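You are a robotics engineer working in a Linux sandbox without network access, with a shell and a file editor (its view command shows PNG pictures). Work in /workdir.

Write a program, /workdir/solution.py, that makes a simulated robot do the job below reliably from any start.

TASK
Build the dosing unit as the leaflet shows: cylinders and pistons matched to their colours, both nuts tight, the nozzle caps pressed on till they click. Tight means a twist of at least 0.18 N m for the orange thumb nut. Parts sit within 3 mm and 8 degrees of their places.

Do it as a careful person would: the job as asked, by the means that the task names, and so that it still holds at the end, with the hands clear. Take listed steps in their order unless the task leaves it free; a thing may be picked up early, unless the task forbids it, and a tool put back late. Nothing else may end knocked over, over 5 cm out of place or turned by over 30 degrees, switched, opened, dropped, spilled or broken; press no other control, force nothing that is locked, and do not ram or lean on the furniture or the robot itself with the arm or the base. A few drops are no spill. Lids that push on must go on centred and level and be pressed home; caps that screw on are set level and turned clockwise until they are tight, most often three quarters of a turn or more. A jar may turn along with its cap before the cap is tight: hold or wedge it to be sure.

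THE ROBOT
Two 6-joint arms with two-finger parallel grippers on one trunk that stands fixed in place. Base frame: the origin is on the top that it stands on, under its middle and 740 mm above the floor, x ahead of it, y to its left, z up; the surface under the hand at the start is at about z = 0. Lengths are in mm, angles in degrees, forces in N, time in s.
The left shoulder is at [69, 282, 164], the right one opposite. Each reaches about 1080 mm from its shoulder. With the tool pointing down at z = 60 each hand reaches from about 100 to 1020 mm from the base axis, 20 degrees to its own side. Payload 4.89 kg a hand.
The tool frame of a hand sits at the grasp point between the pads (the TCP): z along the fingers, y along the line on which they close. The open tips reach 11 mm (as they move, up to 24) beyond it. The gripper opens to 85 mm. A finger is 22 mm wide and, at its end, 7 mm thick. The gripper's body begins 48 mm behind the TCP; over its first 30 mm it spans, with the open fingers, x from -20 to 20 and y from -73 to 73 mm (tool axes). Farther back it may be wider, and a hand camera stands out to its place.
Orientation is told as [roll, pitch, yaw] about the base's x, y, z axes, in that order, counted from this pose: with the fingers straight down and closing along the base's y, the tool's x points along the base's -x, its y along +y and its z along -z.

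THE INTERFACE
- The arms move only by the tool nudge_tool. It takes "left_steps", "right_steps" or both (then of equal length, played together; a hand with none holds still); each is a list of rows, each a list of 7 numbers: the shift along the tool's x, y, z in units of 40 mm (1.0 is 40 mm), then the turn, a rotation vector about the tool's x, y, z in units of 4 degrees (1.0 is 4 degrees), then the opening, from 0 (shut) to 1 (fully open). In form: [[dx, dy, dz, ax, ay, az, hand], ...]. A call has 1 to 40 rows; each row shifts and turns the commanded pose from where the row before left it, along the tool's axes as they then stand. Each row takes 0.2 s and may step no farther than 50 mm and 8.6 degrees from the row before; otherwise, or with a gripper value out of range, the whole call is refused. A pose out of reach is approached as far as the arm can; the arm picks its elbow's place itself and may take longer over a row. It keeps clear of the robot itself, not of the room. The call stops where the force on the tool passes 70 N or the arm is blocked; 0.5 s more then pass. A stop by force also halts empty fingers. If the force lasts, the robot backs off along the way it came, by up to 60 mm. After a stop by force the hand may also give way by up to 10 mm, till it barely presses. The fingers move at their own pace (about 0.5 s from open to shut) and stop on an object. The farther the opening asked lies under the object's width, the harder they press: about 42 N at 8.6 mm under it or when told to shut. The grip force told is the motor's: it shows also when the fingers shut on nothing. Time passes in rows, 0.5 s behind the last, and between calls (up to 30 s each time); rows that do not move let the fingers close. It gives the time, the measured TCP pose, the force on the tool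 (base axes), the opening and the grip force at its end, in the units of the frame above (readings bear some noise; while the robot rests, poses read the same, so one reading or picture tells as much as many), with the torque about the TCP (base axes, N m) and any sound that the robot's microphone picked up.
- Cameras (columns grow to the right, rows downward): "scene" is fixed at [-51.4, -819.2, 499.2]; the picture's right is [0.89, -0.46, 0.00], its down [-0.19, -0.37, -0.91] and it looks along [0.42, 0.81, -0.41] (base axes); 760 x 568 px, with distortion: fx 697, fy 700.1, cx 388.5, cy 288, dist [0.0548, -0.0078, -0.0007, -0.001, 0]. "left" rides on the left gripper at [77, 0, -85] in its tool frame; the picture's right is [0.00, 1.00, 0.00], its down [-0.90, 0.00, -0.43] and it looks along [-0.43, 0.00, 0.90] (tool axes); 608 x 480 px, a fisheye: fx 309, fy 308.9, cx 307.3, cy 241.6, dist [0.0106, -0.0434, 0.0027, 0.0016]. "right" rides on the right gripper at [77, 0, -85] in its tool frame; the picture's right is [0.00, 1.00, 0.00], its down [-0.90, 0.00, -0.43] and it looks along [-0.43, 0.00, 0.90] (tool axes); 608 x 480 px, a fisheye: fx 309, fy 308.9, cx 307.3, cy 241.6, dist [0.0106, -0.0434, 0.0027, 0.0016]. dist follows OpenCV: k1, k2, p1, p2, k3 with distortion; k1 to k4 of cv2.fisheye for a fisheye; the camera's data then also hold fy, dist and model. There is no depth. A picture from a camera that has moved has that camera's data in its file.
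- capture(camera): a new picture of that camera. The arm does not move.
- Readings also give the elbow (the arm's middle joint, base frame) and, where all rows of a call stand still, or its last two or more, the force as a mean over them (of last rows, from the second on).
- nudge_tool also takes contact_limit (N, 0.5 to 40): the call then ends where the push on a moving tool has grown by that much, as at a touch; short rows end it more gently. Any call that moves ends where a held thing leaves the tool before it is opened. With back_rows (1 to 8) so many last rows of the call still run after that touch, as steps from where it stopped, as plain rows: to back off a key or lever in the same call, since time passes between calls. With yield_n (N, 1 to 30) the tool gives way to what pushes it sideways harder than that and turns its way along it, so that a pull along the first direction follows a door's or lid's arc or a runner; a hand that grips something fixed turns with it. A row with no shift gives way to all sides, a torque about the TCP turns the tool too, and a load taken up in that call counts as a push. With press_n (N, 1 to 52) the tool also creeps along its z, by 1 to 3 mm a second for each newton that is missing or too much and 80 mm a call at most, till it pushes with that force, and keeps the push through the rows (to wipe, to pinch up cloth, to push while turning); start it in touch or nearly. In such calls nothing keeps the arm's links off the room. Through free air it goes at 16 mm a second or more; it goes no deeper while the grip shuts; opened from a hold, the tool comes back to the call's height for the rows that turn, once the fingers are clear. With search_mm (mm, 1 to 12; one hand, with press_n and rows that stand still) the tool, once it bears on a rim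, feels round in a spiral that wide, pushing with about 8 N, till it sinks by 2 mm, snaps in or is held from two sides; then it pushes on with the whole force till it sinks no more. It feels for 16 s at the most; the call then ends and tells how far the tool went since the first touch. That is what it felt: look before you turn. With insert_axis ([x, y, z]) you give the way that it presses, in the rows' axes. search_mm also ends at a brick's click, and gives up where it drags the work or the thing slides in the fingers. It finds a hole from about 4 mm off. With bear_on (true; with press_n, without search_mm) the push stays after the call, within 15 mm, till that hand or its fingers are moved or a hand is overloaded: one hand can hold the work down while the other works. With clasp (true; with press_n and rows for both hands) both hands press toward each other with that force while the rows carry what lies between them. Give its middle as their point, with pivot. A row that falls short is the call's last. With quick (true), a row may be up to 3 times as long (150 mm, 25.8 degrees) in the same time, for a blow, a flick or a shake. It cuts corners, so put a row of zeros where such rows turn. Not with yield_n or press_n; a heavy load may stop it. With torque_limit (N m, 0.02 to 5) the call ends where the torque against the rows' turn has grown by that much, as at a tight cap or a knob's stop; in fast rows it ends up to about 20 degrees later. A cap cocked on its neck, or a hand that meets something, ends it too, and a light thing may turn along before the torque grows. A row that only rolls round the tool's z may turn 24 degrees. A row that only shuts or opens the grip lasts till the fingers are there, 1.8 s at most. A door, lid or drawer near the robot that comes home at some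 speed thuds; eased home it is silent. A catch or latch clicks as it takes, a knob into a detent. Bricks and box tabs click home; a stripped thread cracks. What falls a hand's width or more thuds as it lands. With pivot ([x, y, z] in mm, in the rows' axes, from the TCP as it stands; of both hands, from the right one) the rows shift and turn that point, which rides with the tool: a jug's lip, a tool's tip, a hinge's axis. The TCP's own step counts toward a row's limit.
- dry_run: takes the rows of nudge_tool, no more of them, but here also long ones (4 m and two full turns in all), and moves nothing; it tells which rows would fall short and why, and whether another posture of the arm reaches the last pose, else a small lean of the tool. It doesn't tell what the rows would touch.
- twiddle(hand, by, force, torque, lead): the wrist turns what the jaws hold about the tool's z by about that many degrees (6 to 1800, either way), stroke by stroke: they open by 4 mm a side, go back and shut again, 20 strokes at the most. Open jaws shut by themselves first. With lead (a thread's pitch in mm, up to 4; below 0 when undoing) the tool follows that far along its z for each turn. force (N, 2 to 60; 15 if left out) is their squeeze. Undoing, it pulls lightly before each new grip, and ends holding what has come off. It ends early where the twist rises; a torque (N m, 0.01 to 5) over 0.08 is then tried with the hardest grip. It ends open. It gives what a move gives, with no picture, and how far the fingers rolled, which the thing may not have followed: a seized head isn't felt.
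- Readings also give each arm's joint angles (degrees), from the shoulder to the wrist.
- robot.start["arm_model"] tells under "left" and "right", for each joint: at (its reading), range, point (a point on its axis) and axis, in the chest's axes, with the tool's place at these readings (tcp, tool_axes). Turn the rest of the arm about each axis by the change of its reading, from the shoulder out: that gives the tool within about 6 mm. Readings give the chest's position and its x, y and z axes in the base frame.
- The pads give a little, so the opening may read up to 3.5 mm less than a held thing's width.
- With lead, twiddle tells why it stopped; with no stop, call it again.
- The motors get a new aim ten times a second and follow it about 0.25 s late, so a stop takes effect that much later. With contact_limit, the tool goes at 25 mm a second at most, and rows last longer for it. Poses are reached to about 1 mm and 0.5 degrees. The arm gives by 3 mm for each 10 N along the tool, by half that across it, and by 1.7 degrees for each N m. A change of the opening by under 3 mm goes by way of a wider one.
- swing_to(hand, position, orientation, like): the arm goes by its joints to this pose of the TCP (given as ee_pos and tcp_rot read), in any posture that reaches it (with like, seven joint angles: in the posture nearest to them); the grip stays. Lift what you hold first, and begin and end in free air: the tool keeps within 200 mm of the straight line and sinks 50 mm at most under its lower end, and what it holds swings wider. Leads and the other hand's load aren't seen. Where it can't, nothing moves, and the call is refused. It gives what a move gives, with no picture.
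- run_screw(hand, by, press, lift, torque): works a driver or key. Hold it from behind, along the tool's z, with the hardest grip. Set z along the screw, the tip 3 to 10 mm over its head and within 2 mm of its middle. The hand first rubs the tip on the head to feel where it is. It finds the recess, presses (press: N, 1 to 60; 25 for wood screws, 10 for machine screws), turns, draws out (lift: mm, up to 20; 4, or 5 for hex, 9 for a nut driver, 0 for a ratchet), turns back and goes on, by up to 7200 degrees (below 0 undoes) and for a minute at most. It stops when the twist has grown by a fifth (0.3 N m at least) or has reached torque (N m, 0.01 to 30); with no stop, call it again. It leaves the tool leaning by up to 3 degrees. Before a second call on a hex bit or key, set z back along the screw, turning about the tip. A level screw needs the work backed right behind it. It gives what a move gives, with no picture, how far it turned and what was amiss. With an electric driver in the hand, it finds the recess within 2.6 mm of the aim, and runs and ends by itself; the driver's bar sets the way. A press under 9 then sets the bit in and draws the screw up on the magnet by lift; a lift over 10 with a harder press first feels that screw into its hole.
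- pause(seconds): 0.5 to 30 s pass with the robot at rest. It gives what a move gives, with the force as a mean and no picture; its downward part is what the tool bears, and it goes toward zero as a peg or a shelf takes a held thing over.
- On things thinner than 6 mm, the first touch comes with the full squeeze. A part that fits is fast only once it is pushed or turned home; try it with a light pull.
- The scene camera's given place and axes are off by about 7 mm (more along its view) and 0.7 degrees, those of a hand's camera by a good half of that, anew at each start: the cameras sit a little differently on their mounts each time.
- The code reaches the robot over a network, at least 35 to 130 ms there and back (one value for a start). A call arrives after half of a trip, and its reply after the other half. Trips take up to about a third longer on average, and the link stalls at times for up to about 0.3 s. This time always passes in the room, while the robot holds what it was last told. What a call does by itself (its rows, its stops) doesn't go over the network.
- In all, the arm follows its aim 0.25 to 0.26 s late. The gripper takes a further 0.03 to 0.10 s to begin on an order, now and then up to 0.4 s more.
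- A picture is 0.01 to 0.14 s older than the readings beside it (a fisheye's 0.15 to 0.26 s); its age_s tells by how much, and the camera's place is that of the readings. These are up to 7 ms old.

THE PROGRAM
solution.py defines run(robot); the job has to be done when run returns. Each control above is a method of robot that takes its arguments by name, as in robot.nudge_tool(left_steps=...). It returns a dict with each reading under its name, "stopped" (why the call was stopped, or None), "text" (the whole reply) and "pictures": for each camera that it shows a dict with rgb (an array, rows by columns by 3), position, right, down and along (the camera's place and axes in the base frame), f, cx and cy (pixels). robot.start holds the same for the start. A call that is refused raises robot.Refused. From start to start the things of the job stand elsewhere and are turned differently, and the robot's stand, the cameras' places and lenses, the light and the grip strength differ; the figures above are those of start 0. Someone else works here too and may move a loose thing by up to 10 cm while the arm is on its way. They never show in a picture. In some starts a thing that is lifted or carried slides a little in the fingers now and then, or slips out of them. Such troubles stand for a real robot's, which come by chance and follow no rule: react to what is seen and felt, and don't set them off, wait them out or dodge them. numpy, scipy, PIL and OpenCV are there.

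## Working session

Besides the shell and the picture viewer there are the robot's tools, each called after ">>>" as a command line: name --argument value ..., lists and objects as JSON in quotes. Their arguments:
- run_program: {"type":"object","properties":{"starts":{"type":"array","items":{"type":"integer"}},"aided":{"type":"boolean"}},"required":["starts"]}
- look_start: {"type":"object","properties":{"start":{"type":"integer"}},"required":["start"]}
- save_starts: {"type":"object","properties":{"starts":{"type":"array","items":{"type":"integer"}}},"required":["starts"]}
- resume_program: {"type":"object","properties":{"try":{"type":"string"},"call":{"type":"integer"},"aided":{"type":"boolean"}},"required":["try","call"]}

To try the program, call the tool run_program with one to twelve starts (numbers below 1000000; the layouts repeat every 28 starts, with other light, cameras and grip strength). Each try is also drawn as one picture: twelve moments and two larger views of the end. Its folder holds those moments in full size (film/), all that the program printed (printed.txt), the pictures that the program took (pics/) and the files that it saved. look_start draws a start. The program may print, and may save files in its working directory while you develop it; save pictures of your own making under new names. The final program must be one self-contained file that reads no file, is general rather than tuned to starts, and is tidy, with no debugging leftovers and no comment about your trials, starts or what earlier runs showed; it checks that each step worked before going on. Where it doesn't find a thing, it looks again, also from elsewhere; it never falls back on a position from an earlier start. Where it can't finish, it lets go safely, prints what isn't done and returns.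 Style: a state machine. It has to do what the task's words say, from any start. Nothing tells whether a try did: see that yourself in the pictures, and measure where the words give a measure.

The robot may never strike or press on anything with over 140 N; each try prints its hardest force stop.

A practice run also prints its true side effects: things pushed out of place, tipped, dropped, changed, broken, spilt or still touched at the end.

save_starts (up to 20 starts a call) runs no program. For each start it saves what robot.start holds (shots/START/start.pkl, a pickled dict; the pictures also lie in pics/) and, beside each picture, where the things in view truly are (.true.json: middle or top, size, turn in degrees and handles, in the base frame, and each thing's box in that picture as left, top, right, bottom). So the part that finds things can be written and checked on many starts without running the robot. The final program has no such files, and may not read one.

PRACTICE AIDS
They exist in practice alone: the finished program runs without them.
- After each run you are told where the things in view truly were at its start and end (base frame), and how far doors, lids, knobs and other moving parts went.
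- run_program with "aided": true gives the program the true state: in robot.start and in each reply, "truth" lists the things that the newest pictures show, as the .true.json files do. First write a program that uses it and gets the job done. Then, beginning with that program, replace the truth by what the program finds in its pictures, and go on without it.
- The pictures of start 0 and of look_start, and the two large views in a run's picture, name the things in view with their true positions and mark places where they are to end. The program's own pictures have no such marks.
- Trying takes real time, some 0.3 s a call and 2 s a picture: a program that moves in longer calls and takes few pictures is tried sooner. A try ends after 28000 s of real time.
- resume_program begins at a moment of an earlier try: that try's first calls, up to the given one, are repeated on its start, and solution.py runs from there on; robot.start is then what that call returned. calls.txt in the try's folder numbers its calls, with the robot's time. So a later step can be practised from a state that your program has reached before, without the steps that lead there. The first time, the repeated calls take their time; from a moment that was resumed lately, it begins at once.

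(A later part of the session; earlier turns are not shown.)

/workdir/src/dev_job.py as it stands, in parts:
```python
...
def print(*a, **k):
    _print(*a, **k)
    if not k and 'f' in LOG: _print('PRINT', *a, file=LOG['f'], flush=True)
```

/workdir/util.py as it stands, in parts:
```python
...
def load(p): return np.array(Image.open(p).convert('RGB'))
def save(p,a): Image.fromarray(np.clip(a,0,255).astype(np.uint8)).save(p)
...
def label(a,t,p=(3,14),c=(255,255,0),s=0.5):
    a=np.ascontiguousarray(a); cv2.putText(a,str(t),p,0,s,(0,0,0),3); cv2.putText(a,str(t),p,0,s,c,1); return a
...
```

```bash
cd /workdir; cat src/m7_planning.py; cat src/dev_drop.py src/dev_job.py src/dev_log.py
```

```text
# ---------------------------------------------------------------- keeping clear

LEAST_CLEARANCE, AMPLE = 1.2, 20.0
HOVER = 50.0  # how far above a grip the hand waits and looks
SIDES = {'left': 'right', 'right': 'left'}  # each with the other
TRUNK_SOLIDS = Solids(TRUNK)
FOOT_GUARDS = np.array([[ARM_FOOT[0], y, 62, 101] for y in (ARM_FOOT[1], -ARM_FOOT[1])])  # no finger is let in here


def sphere_gap(first, second):
    return (norm(first[:, None, :3] - second[None, :, :3]) - first[:, 3, None] - second[:, 3]).min()


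def arm_distance(side, place):
    return norm(place - carry(MIRROR[side], ARM_FOOT))


def guarded(fingers, body):
    """A hand's spheres with the margin that the robot keeps round the fingers."""
    return np.r_[fingers[::5] + [0, 0, 0, 13], body]


def arm_spheres(side, joints):
    hand = guarded(finger_spheres(FULL_GAP), HAND_BODY)
    return np.r_[link_spheres(side, joints), carry_spheres(tool_pose(side, joints), hand)]


class Room:
    """All that one arm has to keep clear of, with the other arm at some joint angles."""

    def __init__(self, side, solids, other_joints):
        self.side, self.solids, self.other = side, Solids(solids), arm_spheres(SIDES[side], other_joints)

    def clearance(self, tool, gap, load=None):
        """How freely the arm stands with its tool here; load is what it holds, as spheres in the tool's frame."""
        joints = solve_joints(self.side, tool)
        if joints is None:
            return -np.inf
        fingers, body = carry_spheres(tool, finger_spheres(round(gap))), carry_spheres(tool, HAND_BODY)
        links = link_spheres(self.side, joints)
        heights = [(spheres[:, 2] - spheres[:, 3]).min() for spheres in (fingers, body, links)]
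        least = min(AMPLE, 8 * (heights[0] - 0.7), heights[1] - 10, heights[2] - 15)
        for spheres, reserve in ((fingers, 0), (body, 3), (links[6:], 8)):
            if least > 0:
                least = min(least, self.solids.clearance(spheres, AMPLE + reserve) - reserve)
        if load is not None:
            load = carry_spheres(tool, load)
            height = (load[:, 2] - load[:, 3]).min()
            least = min(least, height, self.solids.clearance(load), sphere_gap(load, links[:14]))
        return min(least, 3 * self.leeway(fingers, body, links)) if least > 0 or load is not None else least

    def leeway(self, fingers, body, links):
        """How far the arm is from where the robot would stop it to keep clear of itself."""
        hand = guarded(fingers, body)
        return min(TRUNK_SOLIDS.clearance(hand), sphere_gap(fingers, FOOT_GUARDS),
                   sphere_gap(hand, links[:14]) - 13, sphere_gap(hand, links[14:19]) - 25,
                   sphere_gap(links[22:], links[:10]) - 18, sphere_gap(np.r_[hand, links[6:]], self.other) - 26)

    def shaft(self, tool, gap):
        """The least clearance on the way down to a tool pose."""
        least = AMPLE
        for height in (0, 12, 28, HOVER + 10):
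            if least > 0:
                least = min(least, self.clearance(shifted(tool, Z * height), gap))
        return least

    def route(self, start, goal, gap, load=None):
        """Joint angles by way of which the arm gets freely from one tool pose to another; None if there are none."""
        first, last = (solve_joints(self.side, tool, slack=4) for tool in (start, goal))
        if first is None or last is None:
            return None
        ends = [(tool[:3, 3], max(-30, self.clearance(tool, gap, load))) for tool in (start, goal)]

        def is_free(one, other):
            count = 2 + int(np.abs(other - one) @ [0.8, 0.8, 0.6, 0.35, 0.3, 0.15])
            for share in sorted(np.arange(1, count + 1) / count, key=lambda share: (share * 7.3) % 1):
                tool = tool_pose(self.side, one + share * (other - one))
                needed = min(AMPLE - 5, *(room - 1 + 0.1 * norm(tool[:3, 3] - place) for place, room in ends))
                if self.clearance(tool, gap, load) < needed:
                    return False
            return True

        def detours():
            yield []
            for height in (110, 150, 200, 260, 330, 400):
                raised = [solve_joints(self.side, shifted(tool, Z * max(0, height - tool[2, 3])))
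                          for tool in (start, goal)]
                if all(joints is not None for joints in raised):
                    yield raised
            random = np.random.default_rng(0)
            for _ in range(150):
                raised = [solve_joints(self.side, shifted(tool, Z * random.uniform(0, 200) + random.normal(0, 25, 3)))
                          for tool in (start, goal)]
                middle = first + random.uniform(0.2, 0.8) * (last - first) + random.normal([0, -10, -10, 0, 0, 0], 20)
                if all(joints is not None for joints in raised):
                    yield [raised[0], middle.clip(JOINT_LOW + 1, JOINT_HIGH - 1), raised[1]]

        for detour in detours():
            stations = [first, *detour, last]
            if all(is_free(*pair) for pair in zip(stations, stations[1:])):
                return stations
        return None


# ---------------------------------------------------------------- choosing a grip

# A hold: the tool's axes and the gripped point in the part's frame, and how far the pads reach past
# that point. With aside, the point lies that far beside their middle; without, they reach past it downward.
Hold = collections.namedtuple('Hold', 'axes point width depth aside cost')
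Seat = collections.namedtuple('Seat', 'mouth home drop push play')
Target = collections.namedtuple('Target', 'frame mouth drop push')
Plan = collections.namedtuple('Plan', 'cost part side park hold turn pick_gap target place_gap lift')

PAD = lattice(np.linspace(-11, 11, 45), [0], np.linspace(-36, 0, 73))


def slant_axes(slant):
    """The axes of a tool that grips across a part's z and comes at this angle to it."""
    return rotation(-Y * slant) @ np.diag([1.0, -1, -1])


def side_holds(height, width, depth, slants=None, cost=0, aside=None):
    """Holds across a round part at this height; each slant is taken with the camera on either side."""
    slants = [0, *range(15, 80, 10), 90, *range(105, 170, 10), 180] if slants is None else slants
    return [Hold(slant_axes(slant), Z * height, width, depth, aside, cost)
            for slant in sorted({*slants, *(-slant for slant in slants if slant < 180)}, key=abs)]


HOLDS = {CYLINDER: side_holds(47, 29.8, 10) + side_holds(47, 29.8, 6, (45, 55, 65), 4, 0)
         + side_holds(20, 29.8, 10, (125, 135, 145, 180), 2),
         PISTON: side_holds(56, 21.8, 8) + side_holds(55, 21.8, 4.5, (35, 45, 55, 65), 4, 0),
         NUT: side_holds(11.5, 28, 7.5) + side_holds(12, 28, 3, (35, 45, 55), 1, 0),
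         CAP: side_holds(8, 16, 5.8), NOZZLE: side_holds(42, 16, 6.3),
         BAR: [Hold(rotation(Z * 90) @ slant_axes(slant), np.array([0, y, 4]), 26, 7, None, abs(y) / 8)
               for y in (0, 27, -27, 48, -48) for slant in (0, 20, -20)]}

# Holds that get a nozzle out of a corner: with the fingertips, by its needle, its stub, an end or the top of its body,
# or lengthwise.
RESCUE_HOLDS = [*side_holds(42, 16, 3.5, (45, 55, 65, 115, 125, 135), 2, 0),
                *side_holds(21, 4, 5.5, [90], 4), *side_holds(18, 4, 5.5, (75, 105), 4),
                *side_holds(14, 4, 5.5, (45, 60, 120, 135), 5), *side_holds(7, 4, 5.5, (75, 90, 105), 7),
                *side_holds(63.5, 7.8, 6.3, (75, 90), 6), *side_holds(65, 7.8, 6.3, [105], 7),
                *(hold for height in (29, 33, 37, 52) for depth, cost in ((6.3, 2), (2.3, 10))
                  for hold in side_holds(height, 16, depth, [90], cost)),
                *(Hold(np.transpose([-Y * sign, Z * sign, -X]), Z * 42, 16, -4.6, aside, 10)
                  for sign in (1, -1) for aside in (0, 5, -5))]

# The height of a part's lower end where it meets its place and when it is home, how far above that it may be let go,
# the hardest push (N) on its way in, and how far short it may seem to stop and yet be in.
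SEATS = {CYLINDER: Seat(PLATE_TOP, 12, 4, 15, 5), PISTON: Seat(68, 22, 12, 12, 6),
         BAR: Seat(STUD_TOP, POST_TOP, 0, 18, 2.5), NUT: Seat(STUD_TOP, 95, 0, 8, 7),
         NOZZLE: Seat(RAIL_TOP, 32, 15, 14, 6), CAP: Seat(91, 82.3, 0, 18, 2.5)}


def turns(shape, step=15.0, rolls=(0,)):
    """The turns of a part's frame that leave the part as it is; the bar may also be rolled a little."""
    if shape is not BAR:
        return [pose(axes=rotation(Z * spin)) for spin in np.arange(0, 360, step)]
    return [pose(Z * shape.key_height, rotation(Z * spin) @ rotation(Y * roll)) @ pose(-Z * shape.key_height)
            for spin in (0, 180) for roll in rolls]


def grip_pose(frame, hold):
    """The tool's pose for a hold on the part in this frame."""
    axes, point = frame[:3, :3] @ hold.axes, carry(frame, hold.point)
    on_pad = np.array([hold.aside or 0, 0, -hold.depth])
    if hold.aside is None:
        heights = PAD @ axes[2]
        misses = np.abs(heights - heights.min() - max(1, min(hold.depth, point[2] - 1.8)))
        on_pad = PAD[misses < misses.min() + 0.6].mean(0)
    return pose(point - axes @ (on_pad + Z * finger_reach(hold.width)), axes)


def lean(axes):
    """A cost for a tool that does not point down; inf if it can't work so."""
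    if axes[2, 2] > -0.3 or abs(axes[2, 1]) > 0.3:
        return np.inf
    return (angle_between(axes[:, 2], -Z) / 20) ** 2 + 40 * abs(axes[2, 1])


def strain(side, tool, failures):
    """A cost for joints near their ends and for a pose like one that has failed; inf if out of reach."""
    joints = solve_joints(side, tool)
    if joints is None:
        return np.inf
    ends = np.minimum(joints - JOINT_LOW, JOINT_HIGH - joints)
    alike = [norm(tool[:2, 3] - failed[:2, 3]) < 25 and apart(tool, failed)[1] < 8
             for arm, failed in failures if arm == side]
    return abs(joints[5]) / 200 + np.maximum(0, 20 - ends).sum() / 10 + 2 * len(alike) + 25 * sum(alike)


def freest(room, options, width, margins, failures, limit):
    """Of some options (cost, tool, ...), the one where open fingers work best, as (cost, gap, tool, ...)."""
    best = None
    options = [(cost + strain(room.side, tool, failures), tool, *rest) for cost, tool, *rest in options if cost < limit]
    options = [(cost + (margins[0] - margin) ** 2 / 2, width + 2 * margin, *rest)
               for cost, *rest in options for margin in margins]
    for cost, gap, tool, *rest in sorted(options, key=lambda option: option[0]):
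        if cost + 0.3 > limit:
            break
        clearance = room.shaft(tool, gap)
        cost += max(0, 8 - clearance) ** 2 / 4
        if clearance > LEAST_CLEARANCE and cost < limit:
            limit, best = cost, (cost, gap, tool, *rest)
    return best


def plan_move(part, source, targets, holds, rooms, limit):
    """The best way to take a part from a frame to one of some targets; None if none costs less than limit.

    rooms holds (cost, park, room) for each arm and each place where the other arm may wait.
    """
    sources = [(turn, source @ turn) for turn in turns(part.shape, 15 if abs(source[2, 2]) > 0.5 else 5, (0, 8, -8))]
    targets = [target._replace(frame=target.frame @ turn) for target in targets for turn in turns(part.shape)]
    options = []
    for hold in holds:
        picks = [(lean(frame[:3, :3] @ hold.axes), turn, frame) for turn, frame in sources]
        places = [(lean(target.frame[:3, :3] @ hold.axes), target) for target in targets]
        least = [min(option[0] for option in group) for group in (picks, places)]
        options += [(cost + hold.cost, least, park, room, hold, picks, places) for cost, park, room in rooms]
    best = None
    for cost, least, park, room, hold, picks, places in sorted(options, key=lambda option: option[0] + sum(option[1])):
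        if cost + sum(least) + 1 > limit:
            break
        picks = [(leaning, grip_pose(frame, hold), turn) for leaning, turn, frame in picks if leaning < limit]
        pick = freest(room, picks, hold.width, (7, 4, 2.5), part.failures, limit - cost - least[1])
        if pick is None:
            continue
        pick_cost, pick_gap, tool, turn = pick
        held = inverse(source @ turn) @ tool
        places = [(leaning + lift / 3, shifted(target.frame @ held, Z * lift), target, lift)
                  for leaning, target in places for lift in np.arange(0, target.drop + 1, 3.0)]
        place = freest(room, places, hold.width, (4, 2.5), part.failures, limit - cost - pick_cost)
        if place is not None:
            place_cost, place_gap, _, target, lift = place
            limit = cost + pick_cost + place_cost
            best = Plan(limit, part, room.side, park, hold, turn, pick_gap, target, place_gap, lift)
    return best


def staging_targets(shape, spot):
    """The ways to put a part down at a spot of the mat."""
    if shape is BAR:
        return [Target(level_frame(*spot, 0, yaw), 0, 0, 4) for yaw in (0, 45, 90, 135)]
    ways = [(turn, shape.lying) for turn in range(0, 360, 90)] + [(0, 90)] * (shape is not NOZZLE)
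    frames = [resting_frame(shape, np.r_[spot, shape.rest_height(slanted(*way))], *way) for way in ways]
    return [Target(frame, frame[2, 3], 9 if shape is CAP else 3 * (frame[2, 2] < 0.5), 4) for frame in frames]


PARKS = [np.array([-36.0, -22, 100, 78, 90, -6]), np.array([-85.0, -15, 93, 78, 90, -6])]
EASY, HARD = 12.0, 35.0  # costs of a plan


def parts_of_unit(base, slots):
    """All parts with their seats, in the leaflet's order."""
    places = ([(shape, colour, 0, slot * PITCH) for shape in (CYLINDER, PISTON) for colour, slot in slots.items()]
              + [(BAR, DARK, 0, 0)] + [(NUT, ORANGE, 0, y) for y in (POST_Y, -POST_Y)]
              + [(*kind, RAIL_X, slot * PITCH) for kind in ((NOZZLE, GREY), (CAP, PURPLE)) for slot in (0, 1, -1)])
    return [Part(shape, colour, seat=base @ pose((x, y, SEATS[shape].home))) for shape, colour, x, y in places]


def make_plan(world, parts):
    """Of some parts, the one that is best brought to its seat next, and how; else one to put down elsewhere first."""
    def move(part, source, targets, limit):
        """The best move to one of some targets, or to the seat if there are none."""
        seat, holds = SEATS[part.shape], HOLDS[part.shape]
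        if targets and part.shape is NOZZLE:
            holds = holds + RESCUE_HOLDS
        if not targets and part.shape is NUT:
            holds = holds[:1]
        rooms = [(6 * number + arm_distance(side, source[:3, 3]) / 200, park, Room(side, world.solids(part), park))
                 for side in SIDES for number, park in enumerate(PARKS)]
        targets = targets or [Target(part.seat, seat.mouth, seat.drop, seat.push)]
        return plan_move(part, source, targets, holds, rooms, limit)

    best = None
    for part in parts:
        ready = not part.cramped and (part.shape is BAR or is_steady(part.shape, part.rise))
        if ready and (best is None or best.cost > EASY):
            best = move(part, part.frame, [], best.cost - 2 if best else 2 * HARD) or best
    for part in parts if best is None or best.cost > HARD else ():
        targets = [target for spot in world.free_spots(part) for target in staging_targets(part.shape, spot)]
        nearer = []
        for _ in range(1 if best else 2):  # first the targets that are one move from the seat, then those that are two
            nearer = [target for target in targets if move(part, target.frame, nearer, HARD - 10)]
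            staging = nearer and move(part, part.frame, nearer, best.cost - 20 if best else 3 * HARD)
            if staging:
                return staging
    return best


_transfer = Job.transfer
DROP = dict(done=set(), rng=None)
def transfer(self):
    arm, target, part = self.arm, self.plan.target, self.part
    if DROP['rng'] is None: DROP['rng'] = np.random.default_rng(int(abs(self.world.base[0, 3] * 1000)) % 100000)
    rng = DROP['rng']
    if not self.bound_for_seat or part.shape in DROP['done'] or rng.random() < (0.5 if part.shape in (BAR, CYLINDER, PISTON) else 0.35):
        return _transfer(self)
    DROP['done'].add(part.shape)
    arm.rise(HOVER)
    over = shifted(target.frame, Z * (target.mouth + 25 - target.frame[2, 3])) @ inverse(self.grip)
    st = self.room(arm, part).route(arm.aim, over, arm.gap, carry_spheres(self.grip, part.shape.spheres))
    path = [a + s * (b - a) for a, b in zip(st, st[1:]) for s in np.linspace(0, 1, 40)]
    want = rng.uniform(5, 70)
    k = max(i for i, j in enumerate(path) if i == 0 or norm((tool_pose(arm.side, j) - over)[:2, 3]) > want)
    arm.sweep(st[:k // 40 + 1] + [path[k]])
    arm.open_to(arm.gap + 14); arm.open_to(0)
    log('DROPPED', part, 'at', (arm.tool[:3, 3] - self.world.base[:3, 3]).round(), arm.heard)
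    raise Setback('test drop')
Job.transfer = transfer


DEV = dict(state='', job=None, n=0, pics=0)
def _wrap_state(name):
    f = getattr(Job, name)
    def g(self):
        DEV['state'], DEV['job'] = name, self
        r = self.arms['left'].readings; t = time.process_time()
        try:
            out = f(self)
        except Setback as e:
            log(f'!! SETBACK in {name}: {e}'); raise
        finally:
            if time.process_time() - t > 8: log(f'   ({name} took {time.process_time() - t:.0f}s cpu)')
        if name == 'survey':
            log('base', self.world.base[:3, 3], bearing(self.world.base[:3, 0]), 'wall', self.world.wall, 'strangers', len(self.world.strangers))
            for p in self.world.parts: log('  ', p, None if p.frame is None else (p.key, p.axis))
        if name == 'choose' and out == self.approach:
            p = self.plan; h = p.hold
            log(f'== t{r["t"]:.0f} call {DEV["n"]} {p.part} {p.part.key} {p.side} c{p.cost:.0f} slant', 'F' if h.depth < 0 else 'N' if h.width < 5 else round(np.degrees(np.arctan2(h.axes[2, 0], -h.axes[2, 2]))), f'g{p.pick_gap - h.width:.0f}/{p.place_gap - h.width:.0f} lift {p.lift} to', p.target.frame[:3, 3])
        if name in ('find', 'recover', 'finish'): log(f'** {name} done t{r["t"]:.0f} call {DEV["n"]}')
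        return out
    g.__name__ = name
    setattr(Job, name, g)
for _n in [n for n, f in vars(Job).items() if callable(f) and f.__code__.co_argcount == 1 and n not in ('run', 'make_way') and not n.startswith('_')]: _wrap_state(_n)
_call = Arm.call
def _dev_call(self, control, **kw):
    s = _call(self, control, **kw); DEV['n'] += 1; r = self.readings
    if 'calls' not in LOG: LOG['calls'] = open('moves.txt', 'w')
    print(DEV['n'], DEV['state'], control, self.side, len(kw.get(self.side + '_steps', [])), 't', r['t'], r[self.side + '_ee_pos'], r[self.side + '_tcp_rot'], 'F', r[self.side + '_force'], 'M', r[self.side + '_wrist_torque'], 'gap', self.gap, r[self.side + '_grasp_force'], self.heard, s or '', file=LOG['calls'], flush=True)
    if control == 'twiddle' or (s and (DEV['state'] != 'insert' or 'as much as was asked' not in s)): log('   ', DEV['n'], control, s and s[:110], r[self.side + '_ee_pos'], self.gap, self.heard)
    if control == 'twiddle': print(r['text'], file=LOG['calls'])
    return s
Arm.call = _dev_call
def _dev_look(self):
    r = self.robot.capture(camera=self.side); DEV['n'] += 1; DEV['pics'] += 1
    job = DEV['job']; plan = job.plan
    if 'meta' not in LOG: LOG['meta'] = open('meta.jsonl', 'w')
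    L = lambda a: None if a is None else np.round(a, 4).tolist()
    m = dict(tag=DEV['state'], call=DEV['n'], side=self.side, tool=self.tool.tolist(), gap=self.gap, t=self.readings['t'], truth=r.get('truth'), correction=L(self.eye.correction), grip=L(job.grip))
    if plan: m.update(part=job.world.parts.index(plan.part), name=str(plan.part), frame=L(plan.part.frame), target=L(plan.target.frame), point=L(plan.hold.point), haxes=L(plan.hold.axes), width=plan.hold.width, lift=float(plan.lift),
                      parts=[(L(p.frame), bool(p.seated)) for p in job.world.parts])
    print(json.dumps(m), file=LOG['meta'], flush=True)
    return View(self.eye, r['pictures'][self.side], self.tool, self.gap)
Arm.look = _dev_look
_print = print
def print(*a, **k):
    _print(*a, **k)
    if not k and 'f' in LOG: _print('PRINT', *a, file=LOG['f'], flush=True)


import json, time, os
np.set_printoptions(precision=2, suppress=True, linewidth=200)
LOG = {}
def log(*a):
    if os.path.basename(os.getcwd()) == 'workdir': return print(*a)
    if 'f' not in LOG: LOG['f'] = open('log.txt', 'w')
    print(*a, file=LOG['f'], flush=True)
```

```bash
cd /workdir; for s in 3102; do echo == $s; grep -vE '^\s+(lead|bar lead|hold|seat|other)|^recheck' runs/026_start$s/log.txt | cut -c1-190 | tail -60; done; cat t_r.py t_p.py | head -90
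```

```text
== 3102
    327 twiddle None [424.8, -208.1, 126.0] 42.2 
    329 twiddle None [425.2, -208.2, 124.9] 42.2 
    331 twiddle the twist at the wrist rose to the torque asked for [424.9, -208.2, 125.7] 42.6 
** find done t969 call 355
** find done t991 call 362
== t991 call 362 nut [383.21  39.69  11.7 ] right c4 slant 0 g14/8 lift 0.0 to [425.09 -12.03  95.  ]
    364 nudge_tool stopped in row 18 (right hand): the force on the tool passed its limit at 70 N (the readings are from after th [434.8, -13.8, 116.5] 42.3 
!! SETBACK in hover: the right arm did not get through: stopped in row 18 (right hand): the force on the tool passed its limit at 70 N (the readings are from after the stop); the commanded p
!! SETBACK in approach: the right arm did not get through: stopped in row 18 (right hand): the force on the tool passed its limit at 70 N (the readings are from after the stop); the commande
PRINT approach: the right arm did not get through: stopped in row 18 (right hand): the force on the tool passed its limit at 70 N (the readings are from after the stop); the commanded pose i
** recover done t1001 call 365
** find done t1024 call 374
== t1024 call 374 nut [383.17  39.54  11.7 ] left c8 slant 0 g14/8 lift 0.0 to [425.09 -12.03  95.  ]
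insert nut nudge 0 0 height 7.4 lift 0.0 off [-0.69 -0.56] 
    389 nudge_tool stopped in row 8 (left hand): the force on the tool changed by as much as was asked; the commanded pose now li [424.3, -12.7, 128.9] 28.0 
insert nut nudge 0 0 height 7.1 lift 0.0 off [-0.79 -0.76] 
    393 nudge_tool stopped in row 9 (left hand): the force on the tool changed by as much as was asked; the commanded pose now li [425.3, -9.9, 129.4] 28.0 
insert nut nudge 2.5 0 height 7.6 lift 0.0 off [0.21 2.04] 
    398 nudge_tool stopped in row 12 (left hand): the force on the tool changed by as much as was asked; the commanded pose now l [424.7, -14.8, 120.5] 28.0 
insert nut nudge -2.5 0 height -1.3 lift 0.0 off [-0.44 -2.77] 
    399 twiddle None [424.8, -11.5, 118.8] 41.9 
    401 twiddle None [425.3, -11.5, 122.9] 41.9 
    403 twiddle None [424.8, -12.6, 123.8] 41.9 
    405 twiddle None [425.1, -12.6, 123.8] 41.9 
    407 twiddle None [424.8, -12.4, 125.3] 41.9 
    409 twiddle None [424.2, -11.8, 129.9] 41.8 
!! SETBACK in tighten: the nut did not get tight: it keeps turning
PRINT tighten: the nut did not get tight: it keeps turning
** recover done t1488 call 411
** find done t1491 call 413
** find done t1512 call 420
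** find done t1554 call 442
== t1554 call 442 nut [425.09 -12.03 106.7 ] right c8 slant 0 g14/8 lift 0.0 to [425.09 -12.03  95.  ]
insert nut nudge 0 0 height -0.0 lift 0.0 off [ 0.2  -0.26] 
    449 twiddle None [425.1, -12.0, 120.7] 41.1 
    451 twiddle None [424.6, -12.4, 120.3] 41.1 
    453 twiddle None [424.6, -11.9, 122.2] 41.1 
    455 twiddle None [424.5, -11.9, 121.4] 41.1 
    457 twiddle None [424.1, -11.9, 122.7] 41.1 
    459 twiddle None [425.3, -12.3, 124.6] 41.1 
!! SETBACK in tighten: the nut did not get tight: it keeps turning
PRINT tighten: the nut did not get tight: it keeps turning
** recover done t1981 call 461
** find done t1984 call 463
** find done t2025 call 485
== t2025 call 485 nut [425.09 -12.03 106.7 ] right c12 slant 0 g14/8 lift 0.0 to [425.09 -12.03  95.  ]
insert nut nudge 0 0 height 0.0 lift 0.0 off [-0.35  0.1 ] 
    492 twiddle None [424.7, -12.0, 121.4] 42.2 
    494 twiddle None [426.1, -11.6, 124.5] 42.2 
    496 twiddle None [425.2, -11.2, 126.0] 41.6 
    498 twiddle None [425.5, -11.9, 128.6] 41.6 
    500 twiddle None [423.8, -10.7, 132.0] 40.9 
    502 twiddle None [425.3, -11.2, 132.2] 25.0 
!! SETBACK in tighten: the nut did not get tight: it keeps turning
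PRINT tighten: the nut did not get tight: it keeps turning
** recover done t2444 call 504
** find done t2448 call 506
PRINT the nut was not found
PRINT Not done: nut, nozzle, nozzle, nozzle, cap, cap, cap
** finish done t2452 call 507
import t_w,S,sys,json,pickle,os,glob
from S import *
def state(run,call=10**9):
    "the world as it was at a picture of a run"
    f=f'/tmp/w_{run}.pkl'
    if not os.path.exists(f):
        job,w,V=t_w.world(run); w.mat.views=None
        pickle.dump((w.base,w.fixtures,w.strangers,w.wall,w.mat,[(p.colour,p.seat) for p in w.parts]),open(f,'wb'))
    w=World.__new__(World); w.base,w.fixtures,w.strangers,w.wall,w.mat,cs=pickle.load(open(f,'rb'))
    w.parts=parts_of_unit(w.base,{YELLOW:-1,GREEN:0,RED:1})
    m=[m for m in map(json.loads,open(f'runs/{run}/meta.jsonl')) if m['call']<=call and 'parts' in m][-1]
    for p,(fr,s),(c,seat) in zip(w.parts,m['parts'],cs):
        p.frame=None if fr is None else np.array(fr); p.colour,p.seat=c,seat
        p.seated=s or (fr is not None and norm(p.frame[:3,3]-seat[:3,3])<3)
        if p.seated: w.fixtures+=p.solids
    w.fix([]); return w,m
def show(p):
    if p is None: return print('   no plan')
    h=p.hold; print('  ',p.part,p.side,f'c{p.cost:.0f} slant',round(np.degrees(np.arctan2(h.axes[2,0],-h.axes[2,2]))),'w',h.width,'d',h.depth,f'g{p.pick_gap-h.width:.0f}/{p.place_gap-h.width:.0f} lift {p.lift} to',p.target.frame[:3,3],p.target.frame[:3,2])
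def why(room,tool,gap):
    j=solve_joints(room.side,tool)
    if j is None: return 'reach'
    f,b=carry_spheres(tool,finger_spheres(round(gap))),carry_spheres(tool,HAND_BODY); l=link_spheres(room.side,j); hand=guarded(f,b)
    h=[(s[:,2]-s[:,3]).min() for s in (f,b,l)]
    d=dict(fz=8*(h[0]-.7),bz=h[1]-10,lz=h[2]-15,f=room.solids.clearance(f),b=room.solids.clearance(b,23)-3,l=room.solids.clearance(l[6:],28)-8,trunk=3*TRUNK_SOLIDS.clearance(hand),foot=3*sphere_gap(f,FOOT_GUARDS),up=3*(sphere_gap(hand,l[:14])-13),fore=3*(sphere_gap(hand,l[14:19])-25),wr=3*(sphere_gap(l[22:],l[:10])-18),other=3*(sphere_gap(np.r_[hand,l[6:]],room.other)-26))
    return {k:round(float(v),1) for k,v in d.items() if v<8}
def holds(w,p,H,park=0):
    for h in H:
        for side in SIDES:
            room=Room(side,w.solids(p),PARKS[park]); o=[]
            for t in turns(p.shape):
                T=grip_pose(p.frame@t,h)
                if np.isfinite(lean(T[:3,:3])): o.append((room.shaft(T,h.width+5)-lean(T[:3,:3])/3,T))
            if o:
                c,T=max(o,key=lambda x:x[0]); print(side,'slant',round(np.degrees(np.arctan2(h.axes[2,0],-h.axes[2,2]))),'at',h.point[2],'d',h.depth,round(room.shaft(T,h.width+5),1),why(room,T,h.width+5))
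import sys,glob,os,json
from util import *
# montage of pictures of a run: t_p.py run scale crop(x0,y0,x1,y1|-) calls...
d=glob.glob('runs/'+sys.argv[1]+'*')[0]; k=float(sys.argv[2]); box=None if sys.argv[3]=='-' else list(map(int,sys.argv[3].split(',')))
M=[json.loads(l) for l in open(d+'/meta.jsonl')]
fs=sorted((f for f in glob.glob(d+'/pics/*.png') if not os.path.basename(f).startswith('000_')), key=lambda f:int(os.path.basename(f).split('_')[0]))
F={m['call']:(f,m) for f,m in zip(fs,M)}; ims=[]
for c in map(int,sys.argv[4:]):
    f,m=F[min(F,key=lambda n:abs(n-c))]; im=load(f)
    if box: im=im[box[1]:box[3],box[0]:box[2]]
    im=cv2.resize(im,None,fx=k,fy=k,interpolation=cv2.INTER_CUBIC); ims.append(label(im.copy(),f'{m["call"]} {m["tag"]}',s=.5))
n=max(1,min(len(ims),1300//ims[0].shape[1]))
while len(ims)%n: ims.append(ims[0]*0)
save('v/p.png',np.vstack([np.hstack(ims[i:i+n]) for i in range(0,len(ims),n)]))
```

```bash
cd /workdir; grep -vE '^\s+(lead|bar lead|hold|seat|other)|^recheck' runs/026_start3102/log.txt | cut -c1-170 | sed -n '20,75p'; python3 - <<'E'
import json
for l in open('runs/026_start3102/meta.jsonl'):
    m=json.loads(l)
    if m['call']>300 and m.get('truth'):
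        t=[(x['name'][:8],[round(v) for v in x.get('middle',x.get('top',[]))]) for x in m['truth'] if 'nut' in x['name'] or 'bar' in x['name']]
        if m['call'] in (320,321,322,323,324,325,333,334,335,340,355,362,365,374,384,385,386,411,413,420,442,446,461,463,485,504,506): print(m['call'],m['tag'],t)
E
```

```text
== t94 call 50 yellow cylinder [478.02  50.15  39.15] left c3 slant 0 g14/8 lift 0.0 to [ 425.08 -164.03   12.  ]
insert yellow cylinder nudge 0 0 height 0.1 lift 0.0 off [-0.25 -0.59] 
== t154 call 67 green cylinder [456.44 127.41  39.15] left c3 slant 0 g14/8 lift 0.0 to [ 425.08 -110.03   12.  ]
DROPPED green cylinder at [ 14.  45. 203.] 
PRINT transfer: test drop
** recover done t174 call 80
** find done t199 call 89
** find done t219 call 95
== t219 call 95 red cylinder [373.49  58.6   39.15] left c3 slant 0 g14/8 lift 0.0 to [425.09 -56.03  12.  ]
PRINT the red cylinder is not where it was seen
** find done t242 call 104
== t242 call 104 green cylinder [438.65 -65.43  67.35] right c3 slant 0 g14/8 lift 0.0 to [ 425.08 -110.03   12.  ]
insert green cylinder nudge 0 0 height 0.1 lift 0.0 off [0.47 0.52] 
== t273 call 120 red cylinder [450.89  77.06  39.15] left c3 slant 0 g14/8 lift 0.0 to [425.09 -56.03  12.  ]
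insert red cylinder nudge 0 0 height 0.2 lift 0.0 off [ 0.41 -0.36] 
== t307 call 138 yellow piston [ 482.24 -275.9    55.6 ] right c4 slant 0 g14/8 lift 3.0 to [ 425.08 -164.03   22.  ]
DROPPED yellow piston at [  29. -100.  201.] 
PRINT transfer: test drop
** recover done t330 call 151
** find done t349 call 159
== t349 call 159 green piston [ 501.7  -196.54   55.6 ] right c4 slant 0 g14/8 lift 3.0 to [ 425.08 -110.03   22.  ]
PRINT the green piston is not where it was seen
** find done t368 call 167
== t368 call 167 red piston [ 470.26 -122.19   55.6 ] right c4 slant 0 g14/8 lift 3.0 to [425.09 -56.03  22.  ]
insert red piston nudge 0 0 height 3.8 lift 3.0 off [-0.13 -0.73] 
   (choose took 15s cpu)
== t396 call 184 yellow piston [ 499.99 -278.71   11.77] left c5 slant -90 g14/8 lift 0.0 to [304.73 140.     5.76]
insert yellow piston nudge 0 0 height -0.2 lift 0.0 off [-0.67 -0.43] 
== t448 call 203 yellow piston [358.4  137.25  11.77] left c15 slant -35 g14/8 lift 9.0 to [ 425.08 -164.03   22.  ]
insert yellow piston nudge 0 0 height 8.3 lift 9.0 off [-0.92 -0.35] 
** find done t520 call 238
PRINT no grip was found for the green piston
   (choose took 28s cpu)
** find done t564 call 244
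PRINT no grip was found for the green piston
   (choose took 17s cpu)
** find done t597 call 250
PRINT no grip was found for the green piston
   (choose took 15s cpu)
** find done t627 call 256
   (choose took 8s cpu)
== t627 call 256 green piston [ 481.85 -122.45   11.77] right c42 slant -55 g5/8 lift 6.0 to [ 425.08 -110.03   22.  ]
insert green piston nudge 0 0 height 6.2 lift 6.0 off [-0.59  0.67] 
== t666 call 271 drive bar [271.09 -49.84  15.76] right c4 slant 0 g14/8 lift 0.0 to [ 425.08 -110.03   87.  ]
insert drive bar nudge 0 0 height -0.6 lift 0.0 off [-0.04 -0.4 ] 
== t697 call 287 nut [232.08 151.44  11.7 ] left c3 slant 0 g14/8 lift 0.0 to [425.09 -12.03  95.  ]
DROPPED nut at [-17. 115. 152.] 
PRINT transfer: test drop
** recover done t721 call 300
** find done t736 call 308
** find done t750 call 314
== t750 call 314 nut [524.81 227.57  11.7 ] left c3 slant 0 g14/8 lift 0.0 to [ 425.07 -208.03   95.  ]
insert nut nudge 0 0 height 5.6 lift 0.0 off [-0.32  0.4 ] 
    327 twiddle None [424.8, -208.1, 126.0] 42.2 
    329 twiddle None [425.2, -208.2, 124.9] 42.2 
    331 twiddle the twist at the wrist rose to the torque asked for [424.9, -208.2, 125.7] 42.6 
321 grasp [('black dr', []), ('orange t', []), ('orange t', [])]
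324 check_hold [('black dr', []), ('orange t', []), ('orange t', [])]
334 release [('black dr', []), ('orange t', []), ('orange t', [])]
340 find [('black dr', []), ('orange t', []), ('orange t', [])]
355 find [('black dr', []), ('orange t', []), ('orange t', []), ('grey bar', [])]
362 find [('black dr', []), ('orange t', []), ('orange t', []), ('grey bar', [])]
365 recover [('black dr', []), ('orange t', []), ('orange t', []), ('grey bar', [])]
374 find [('black dr', []), ('orange t', []), ('orange t', []), ('grey bar', [])]
384 check_hold [('black dr', []), ('orange t', []), ('orange t', []), ('grey bar', [])]
411 recover [('black dr', []), ('orange t', []), ('orange t', []), ('grey bar', [])]
420 find [('black dr', []), ('orange t', []), ('orange t', [])]
442 find [('black dr', []), ('orange t', []), ('orange t', []), ('grey bar', [])]
461 recover [('black dr', []), ('orange t', []), ('orange t', []), ('grey bar', [])]
485 find [('black dr', []), ('orange t', []), ('orange t', []), ('grey bar', [])]
504 recover [('black dr', []), ('orange t', []), ('orange t', []), ('grey bar', [])]
```

```bash
cd /workdir; sed -n '1,400p' runs/026_start3102/moves.txt | grep -nE '^(36[3-5]|39[0-9]|40[0-3]) ' | cut -c1-230; grep -A14 -E '^399 ' runs/026_start3102/moves.txt | cut -c1-300 | head -30
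```

```text
311:363 hover nudge_tool left 19 t 996.5 [403.2, 501.9, 396.8] [-0.1, 0.1, 29.9] F [0.7, 0.2, 0.9] M [0.0, -0.02, -0.01] gap 85.1 0.1  
312:364 hover nudge_tool right 21 t 1000.8 [434.8, -13.8, 116.5] [-0.2, -0.8, -70.2] F [0.4, 0.5, 1.4] M [0.01, 0.02, 0.0] gap 42.3 0.1  stopped in row 18 (right hand): the force on the tool passed its limit at 70 N (the readings 
330:391 check_hold nudge_tool left 6 t 1057.6 [424.1, -11.8, 132.5] [0.0, 0.1, 89.9] F [0.0, -1.0, -0.3] M [0.03, 0.01, 0.0] gap 28.0 27.9  
331:392 check_hold nudge_tool left 2 t 1058.6 [425.1, -9.6, 133.6] [0.0, 0.1, 89.9] F [-0.4, 0.2, 0.2] M [0.0, 0.02, 0.01] gap 28.0 27.8  
332:393 check_hold nudge_tool left 15 t 1061.0 [425.3, -9.9, 129.4] [0.0, 0.1, 89.9] F [0.9, 0.2, 0.5] M [0.01, 0.01, -0.01] gap 28.0 27.8  stopped in row 9 (left hand): the force on the tool changed by as much as was asked; the c
333:395 check_hold nudge_tool left 6 t 1063.1 [425.0, -9.6, 134.0] [0.0, 0.1, 90.4] F [-0.1, 0.4, 0.3] M [0.03, -0.01, 0.03] gap 28.0 27.9  
334:396 check_hold nudge_tool left 2 t 1064.1 [424.6, -13.3, 134.2] [0.0, 0.1, 89.9] F [-0.1, 0.0, -0.5] M [0.0, -0.02, 0.01] gap 28.0 28.0  
335:397 check_hold nudge_tool left 2 t 1065.1 [425.6, -13.8, 134.0] [0.0, 0.1, 89.9] F [0.4, 0.0, -0.4] M [0.05, 0.0, 0.02] gap 28.0 27.2  
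336:398 check_hold nudge_tool left 15 t 1068.2 [424.7, -14.8, 120.5] [0.1, -0.1, 89.9] F [-1.3, 4.9, 0.1] M [0.06, 0.03, 0.0] gap 28.0 27.7  stopped in row 12 (left hand): the force on the tool changed by as much as was asked; the
337:399 tighten twiddle left 0 t 1132.1 [424.8, -11.5, 118.8] [0.1, -0.2, 169.0] F [1.6, 0.0, 0.0] M [-0.02, 0.0, 0.03] gap 41.9 0.1  
362:400 tighten nudge_tool left 6 t 1134.0 [425.0, -11.5, 123.3] [0.1, -0.2, 169.0] F [-0.1, -0.5, -0.7] M [0.03, 0.01, 0.03] gap 41.9 0.1  
363:401 tighten twiddle left 0 t 1201.0 [425.3, -11.5, 122.9] [-0.2, 0.1, 168.8] F [-0.8, -0.2, 0.6] M [-0.02, -0.01, 0.02] gap 41.9 0.0  
388:402 tighten nudge_tool left 6 t 1202.8 [425.3, -11.5, 122.9] [-0.2, 0.1, 168.8] F [0.1, -0.7, 0.5] M [0.0, 0.05, 0.0] gap 41.9 0.1  
389:403 tighten twiddle left 0 t 1272.8 [424.8, -12.6, 123.8] [-0.1, 1.0, 168.7] F [0.5, 0.0, 0.0] M [-0.01, 0.0, -0.02] gap 41.9 0.2  
399 tighten twiddle left 0 t 1132.1 [424.8, -11.5, 118.8] [0.1, -0.2, 169.0] F [1.6, 0.0, 0.0] M [-0.02, 0.0, 0.03] gap 41.9 0.1  
t: 1132.1
left_ee_pos: [424.8, -11.5, 118.8]
left_tcp_rot: [0.1, -0.2, 169.0]
left_force: [1.6, 0.0, 0.0]
left_mean force: [0.03, -0.06, 0.08]
left_wrist_torque: [-0.02, 0.0, 0.03]
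left_finger_gap: 41.9
left_grasp_force: 0.1
left_joint angles: [36.0, 16.2, 0.0, 106.3, 122.4, 89.8, -155.0]
left_elbow: [154.5, 340.3, 573.7]
right_ee_pos: [401.9, -503.0, 397.8]
right_tcp_rot: [0.1, 0.0, -30.3]
right_force: [-0.9, 0.2, 0.5]
right_mean force: [-0.02, -0.05, 0.1]
```

```bash
cd /workdir; grep -E '^(35[6-9]|36[0-6]|37[5-9]|38[0-9]) ' runs/026_start3102/moves.txt | cut -c1-150; python3 - <<'E'
import json
for l in open('runs/026_start3102/meta.jsonl'):
    m=json.loads(l)
    if m['call'] in (314,362,365,374,381,384,411,442,461,504):
        print(m['call'],m['tag'],[{k:v for k,v in x.items() if k!='box'} for x in m['truth'] if 'nut' in x['name']])
E
python3 t_p.py 026_start3102 0.7 - 362 365 378 381 384 390 411 446 504
```

```text
356 find nudge_tool right 17 t 975.7 [399.9, -502.4, 398.5] [-0.1, 0.1, -30.4] F [-0.1, 0.1, 0.7] M [-0.04, 0.02, 0.01] gap 85.1 0.1  
357 find nudge_tool left 21 t 980.6 [382.4, -5.2, 127.4] [0.0, 0.0, -89.9] F [-0.8, -0.1, 0.6] M [0.03, -0.01, -0.02] gap 85.1 0.0  
359 find nudge_tool left 28 t 987.0 [383.6, 84.4, 131.2] [-0.2, 0.1, 90.1] F [0.5, -0.1, 0.0] M [0.02, 0.03, 0.01] gap 85.1 0.1  
361 find nudge_tool left 17 t 991.2 [427.9, 39.6, 129.8] [0.3, 0.2, 0.2] F [-0.4, -0.2, 0.2] M [0.0, 0.0, -0.03] gap 85.1 0.1  
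363 hover nudge_tool left 19 t 996.5 [403.2, 501.9, 396.8] [-0.1, 0.1, 29.9] F [0.7, 0.2, 0.9] M [0.0, -0.02, -0.01] gap 85.1 0.1  
364 hover nudge_tool right 21 t 1000.8 [434.8, -13.8, 116.5] [-0.2, -0.8, -70.2] F [0.4, 0.5, 1.4] M [0.01, 0.02, 0.0] gap 42.3 0.1  stopped in row 18
366 let_go nudge_tool right 1 t 1001.8 [435.0, -14.2, 116.5] [-0.2, -0.7, -70.2] F [0.1, 0.7, 0.0] M [0.02, 0.0, -0.04] gap 42.3 0.5  
375 hover nudge_tool left 26 t 1030.6 [382.7, 39.6, 78.6] [0.2, -0.3, -75.2] F [0.0, 0.4, 0.3] M [0.02, 0.0, 0.02] gap 42.3 0.2  
377 grasp nudge_tool left 6 t 1032.8 [382.8, 41.2, 61.6] [-0.2, 0.0, -75.2] F [0.1, -0.2, 0.2] M [0.0, 0.01, 0.0] gap 42.3 0.1  
378 grasp nudge_tool left 9 t 1035.5 [383.6, 39.9, 26.4] [-0.2, 0.0, -74.7] F [0.6, -0.9, 0.0] M [0.05, -0.01, 0.0] gap 42.3 0.2  
379 grasp nudge_tool left 2 t 1036.5 [383.6, 39.9, 26.6] [-0.2, 0.0, -74.7] F [-0.1, -0.7, 0.1] M [0.0, 0.0, 0.01] gap 42.3 0.0  
380 grasp nudge_tool left 1 t 1037.5 [383.8, 40.7, 26.8] [0.3, 0.1, -75.0] F [0.1, 0.0, -0.5] M [0.03, -0.01, 0.0] gap 28.0 28.1  
382 transfer nudge_tool left 7 t 1039.7 [383.0, 40.5, 77.9] [0.3, 0.1, -75.0] F [-0.4, -0.2, -0.2] M [-0.01, -0.03, 0.01] gap 28.0 27.3  
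383 transfer nudge_tool left 32 t 1046.8 [425.6, -12.4, 155.7] [0.0, 0.1, 89.9] F [0.1, 0.4, -0.2] M [0.01, 0.0, 0.01] gap 28.0 27.9  
385 insert nudge_tool left 6 t 1048.9 [425.0, -12.2, 134.3] [0.0, 0.1, 89.9] F [0.0, -0.4, 0.4] M [-0.02, 0.04, -0.01] gap 28.0 27.8  
386 insert nudge_tool left 15 t 1051.1 [424.4, -12.5, 129.2] [0.0, 0.1, 89.9] F [0.3, -0.1, 0.9] M [-0.01, -0.03, -0.02] gap 28.0 27.0  stopped in row
388 check_hold nudge_tool left 6 t 1053.2 [425.6, -11.5, 134.0] [0.0, 0.1, 89.9] F [-0.5, 0.4, 0.8] M [-0.04, -0.01, -0.01] gap 28.0 28.0  
389 check_hold nudge_tool left 15 t 1055.5 [424.3, -12.7, 128.9] [0.0, 0.1, 89.9] F [0.5, -0.3, 0.6] M [0.0, 0.0, 0.0] gap 28.0 28.0  stopped in row 8
314 find [{'name': 'orange thumb nut', 'centre': [525.0, 228.0, 9.0], 'size': [28.0, 28.0, 18.0], 'yaw': -92.0, 'tilt': 0, 'foot_top_z': [0.0, 18.0]}, {'name': 'orange thumb nut', 'centre': [383.0, 39.0, 11.0], 'size': [28.0, 28.0, 18.0], 'yaw': -135.0, 'tilt': 170, 'foot_top_z': [-1.0, 23.0]}]
362 find [{'name': 'orange thumb nut', 'centre': [425.0, -208.0, 104.0], 'size': [28.0, 28.0, 18.0], 'yaw': 152.0, 'tilt': 0, 'foot_top_z': [95.0, 113.0]}, {'name': 'orange thumb nut', 'centre': [383.0, 39.0, 11.0], 'size': [28.0, 28.0, 18.0], 'yaw': -135.0, 'tilt': 170, 'foot_top_z': [-1.0, 23.0]}]
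365 recover [{'name': 'orange thumb nut', 'centre': [425.0, -208.0, 104.0], 'size': [28.0, 28.0, 18.0], 'yaw': 152.0, 'tilt': 0, 'foot_top_z': [95.0, 113.0]}, {'name': 'orange thumb nut', 'centre': [383.0, 39.0, 11.0], 'size': [28.0, 28.0, 18.0], 'yaw': -135.0, 'tilt': 170, 'foot_top_z': [-1.0, 23.0]}]
374 find [{'name': 'orange thumb nut', 'centre': [425.0, -208.0, 104.0], 'size': [28.0, 28.0, 18.0], 'yaw': 152.0, 'tilt': 0, 'foot_top_z': [95.0, 113.0]}, {'name': 'orange thumb nut', 'centre': [383.0, 39.0, 11.0], 'size': [28.0, 28.0, 18.0], 'yaw': -135.0, 'tilt': 170, 'foot_top_z': [-1.0, 23.0]}]
381 grasp [{'name': 'orange thumb nut', 'centre': [425.0, -208.0, 104.0], 'size': [28.0, 28.0, 18.0], 'yaw': 152.0, 'tilt': 0, 'foot_top_z': [95.0, 113.0]}, {'name': 'orange thumb nut', 'centre': [384.0, 39.0, 12.0], 'size': [28.0, 28.0, 18.0], 'yaw': -135.0, 'tilt': 171, 'foot_top_z': [0.0, 24.0]}]
384 check_hold [{'name': 'orange thumb nut', 'centre': [425.0, -208.0, 104.0], 'size': [28.0, 28.0, 18.0], 'yaw': 152.0, 'tilt': 0, 'foot_top_z': [95.0, 113.0]}, {'name': 'orange thumb nut', 'centre': [426.0, -11.0, 141.0], 'size': [28.0, 28.0, 18.0], 'yaw': 30.0, 'tilt': 171, 'foot_top_z': [129.0, 153.0]}]
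411 recover [{'name': 'orange thumb nut', 'centre': [425.0, -208.0, 104.0], 'size': [28.0, 28.0, 18.0], 'yaw': 153.0, 'tilt': 0, 'foot_top_z': [95.0, 113.0]}, {'name': 'orange thumb nut', 'centre': [424.0, -12.0, 104.0], 'size': [28.0, 28.0, 18.0], 'yaw': -58.0, 'tilt': 180, 'foot_top_z': [95.0, 113.0]}]
442 find [{'name': 'orange thumb nut', 'centre': [425.0, -208.0, 104.0], 'size': [28.0, 28.0, 18.0], 'yaw': 153.0, 'tilt': 0, 'foot_top_z': [95.0, 113.0]}, {'name': 'orange thumb nut', 'centre': [424.0, -12.0, 104.0], 'size': [28.0, 28.0, 18.0], 'yaw': -58.0, 'tilt': 180, 'foot_top_z': [95.0, 113.0]}]
461 recover [{'name': 'orange thumb nut', 'centre': [425.0, -208.0, 104.0], 'size': [28.0, 28.0, 18.0], 'yaw': 153.0, 'tilt': 0, 'foot_top_z': [95.0, 113.0]}, {'name': 'orange thumb nut', 'centre': [425.0, -12.0, 104.0], 'size': [28.0, 28.0, 18.0], 'yaw': -72.0, 'tilt': 180, 'foot_top_z': [95.0, 113.0]}]
504 recover [{'name': 'orange thumb nut', 'centre': [425.0, -208.0, 104.0], 'size': [28.0, 28.0, 18.0], 'yaw': 153.0, 'tilt': 0, 'foot_top_z': [95.0, 113.0]}, {'name': 'orange thumb nut', 'centre': [425.0, -11.0, 104.0], 'size': [28.0, 28.0, 18.0], 'yaw': 104.0, 'tilt': 180, 'foot_top_z': [95.0, 113.0]}]
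```

View /workdir/v/p.png

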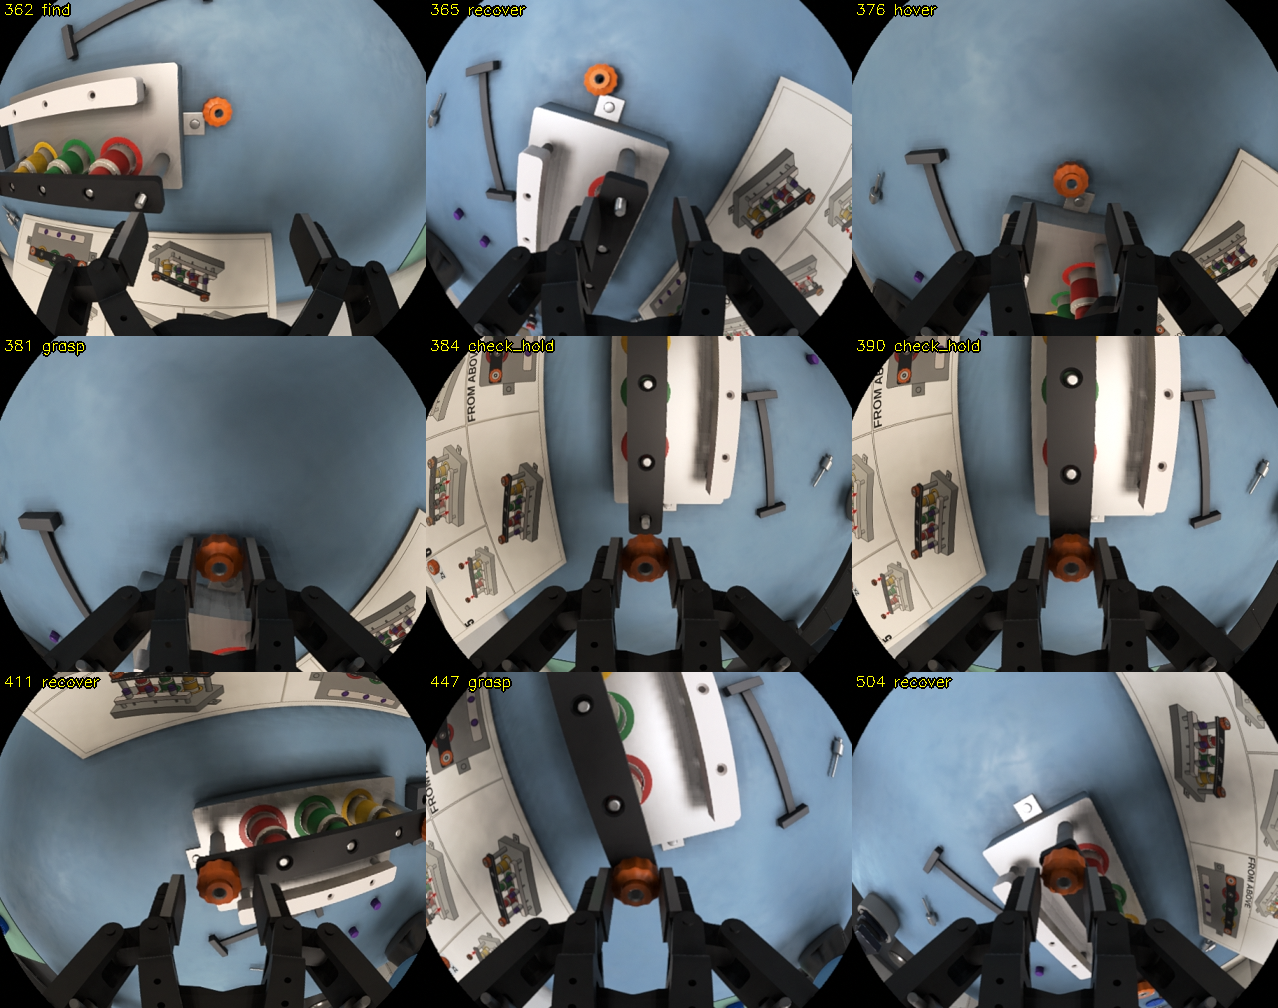

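```bash
cd /workdir; python3 - <<'E'
import json,glob,os
from util import *
import S
from S import *
d='runs/026_start3102'
M=[json.loads(l) for l in open(d+'/meta.jsonl')]
fs=sorted((f for f in glob.glob(d+'/pics/*.png') if not os.path.basename(f).startswith('000_')), key=lambda f:int(os.path.basename(f).split('_')[0]))
ims=[]
for f,m in zip(fs,M):
    if m['call'] in (289,290,291,292,293,294,316,317,321,324,334,358,360,362,376,381,384,411):
        for x in m['truth']:
            if 'nut' in x['name']:
                b=x['box']; c=((b[0]+b[2])//2,(b[1]+b[3])//2)
                if b[2]-b[0]<30 or min(c)<45 or c[0]>560 or c[1]>430: continue
                im=load(f)[int(c[1])-45:int(c[1])+45,int(c[0])-45:int(c[0])+45]
                ims.append(label(cv2.resize(im,None,fx=2.8,fy=2.8,interpolation=cv2.INTER_CUBIC),f'{m["call"]} {x["tilt"]}',s=.5))
while len(ims)%5: ims.append(ims[0]*0)
save('v/p.png',np.vstack([np.hstack(ims[i:i+5]) for i in range(0,len(ims),5)]))
E
```

```text
Traceback (most recent call last):
  File "<stdin>", line 13, in <module>
KeyError: 'box'
```

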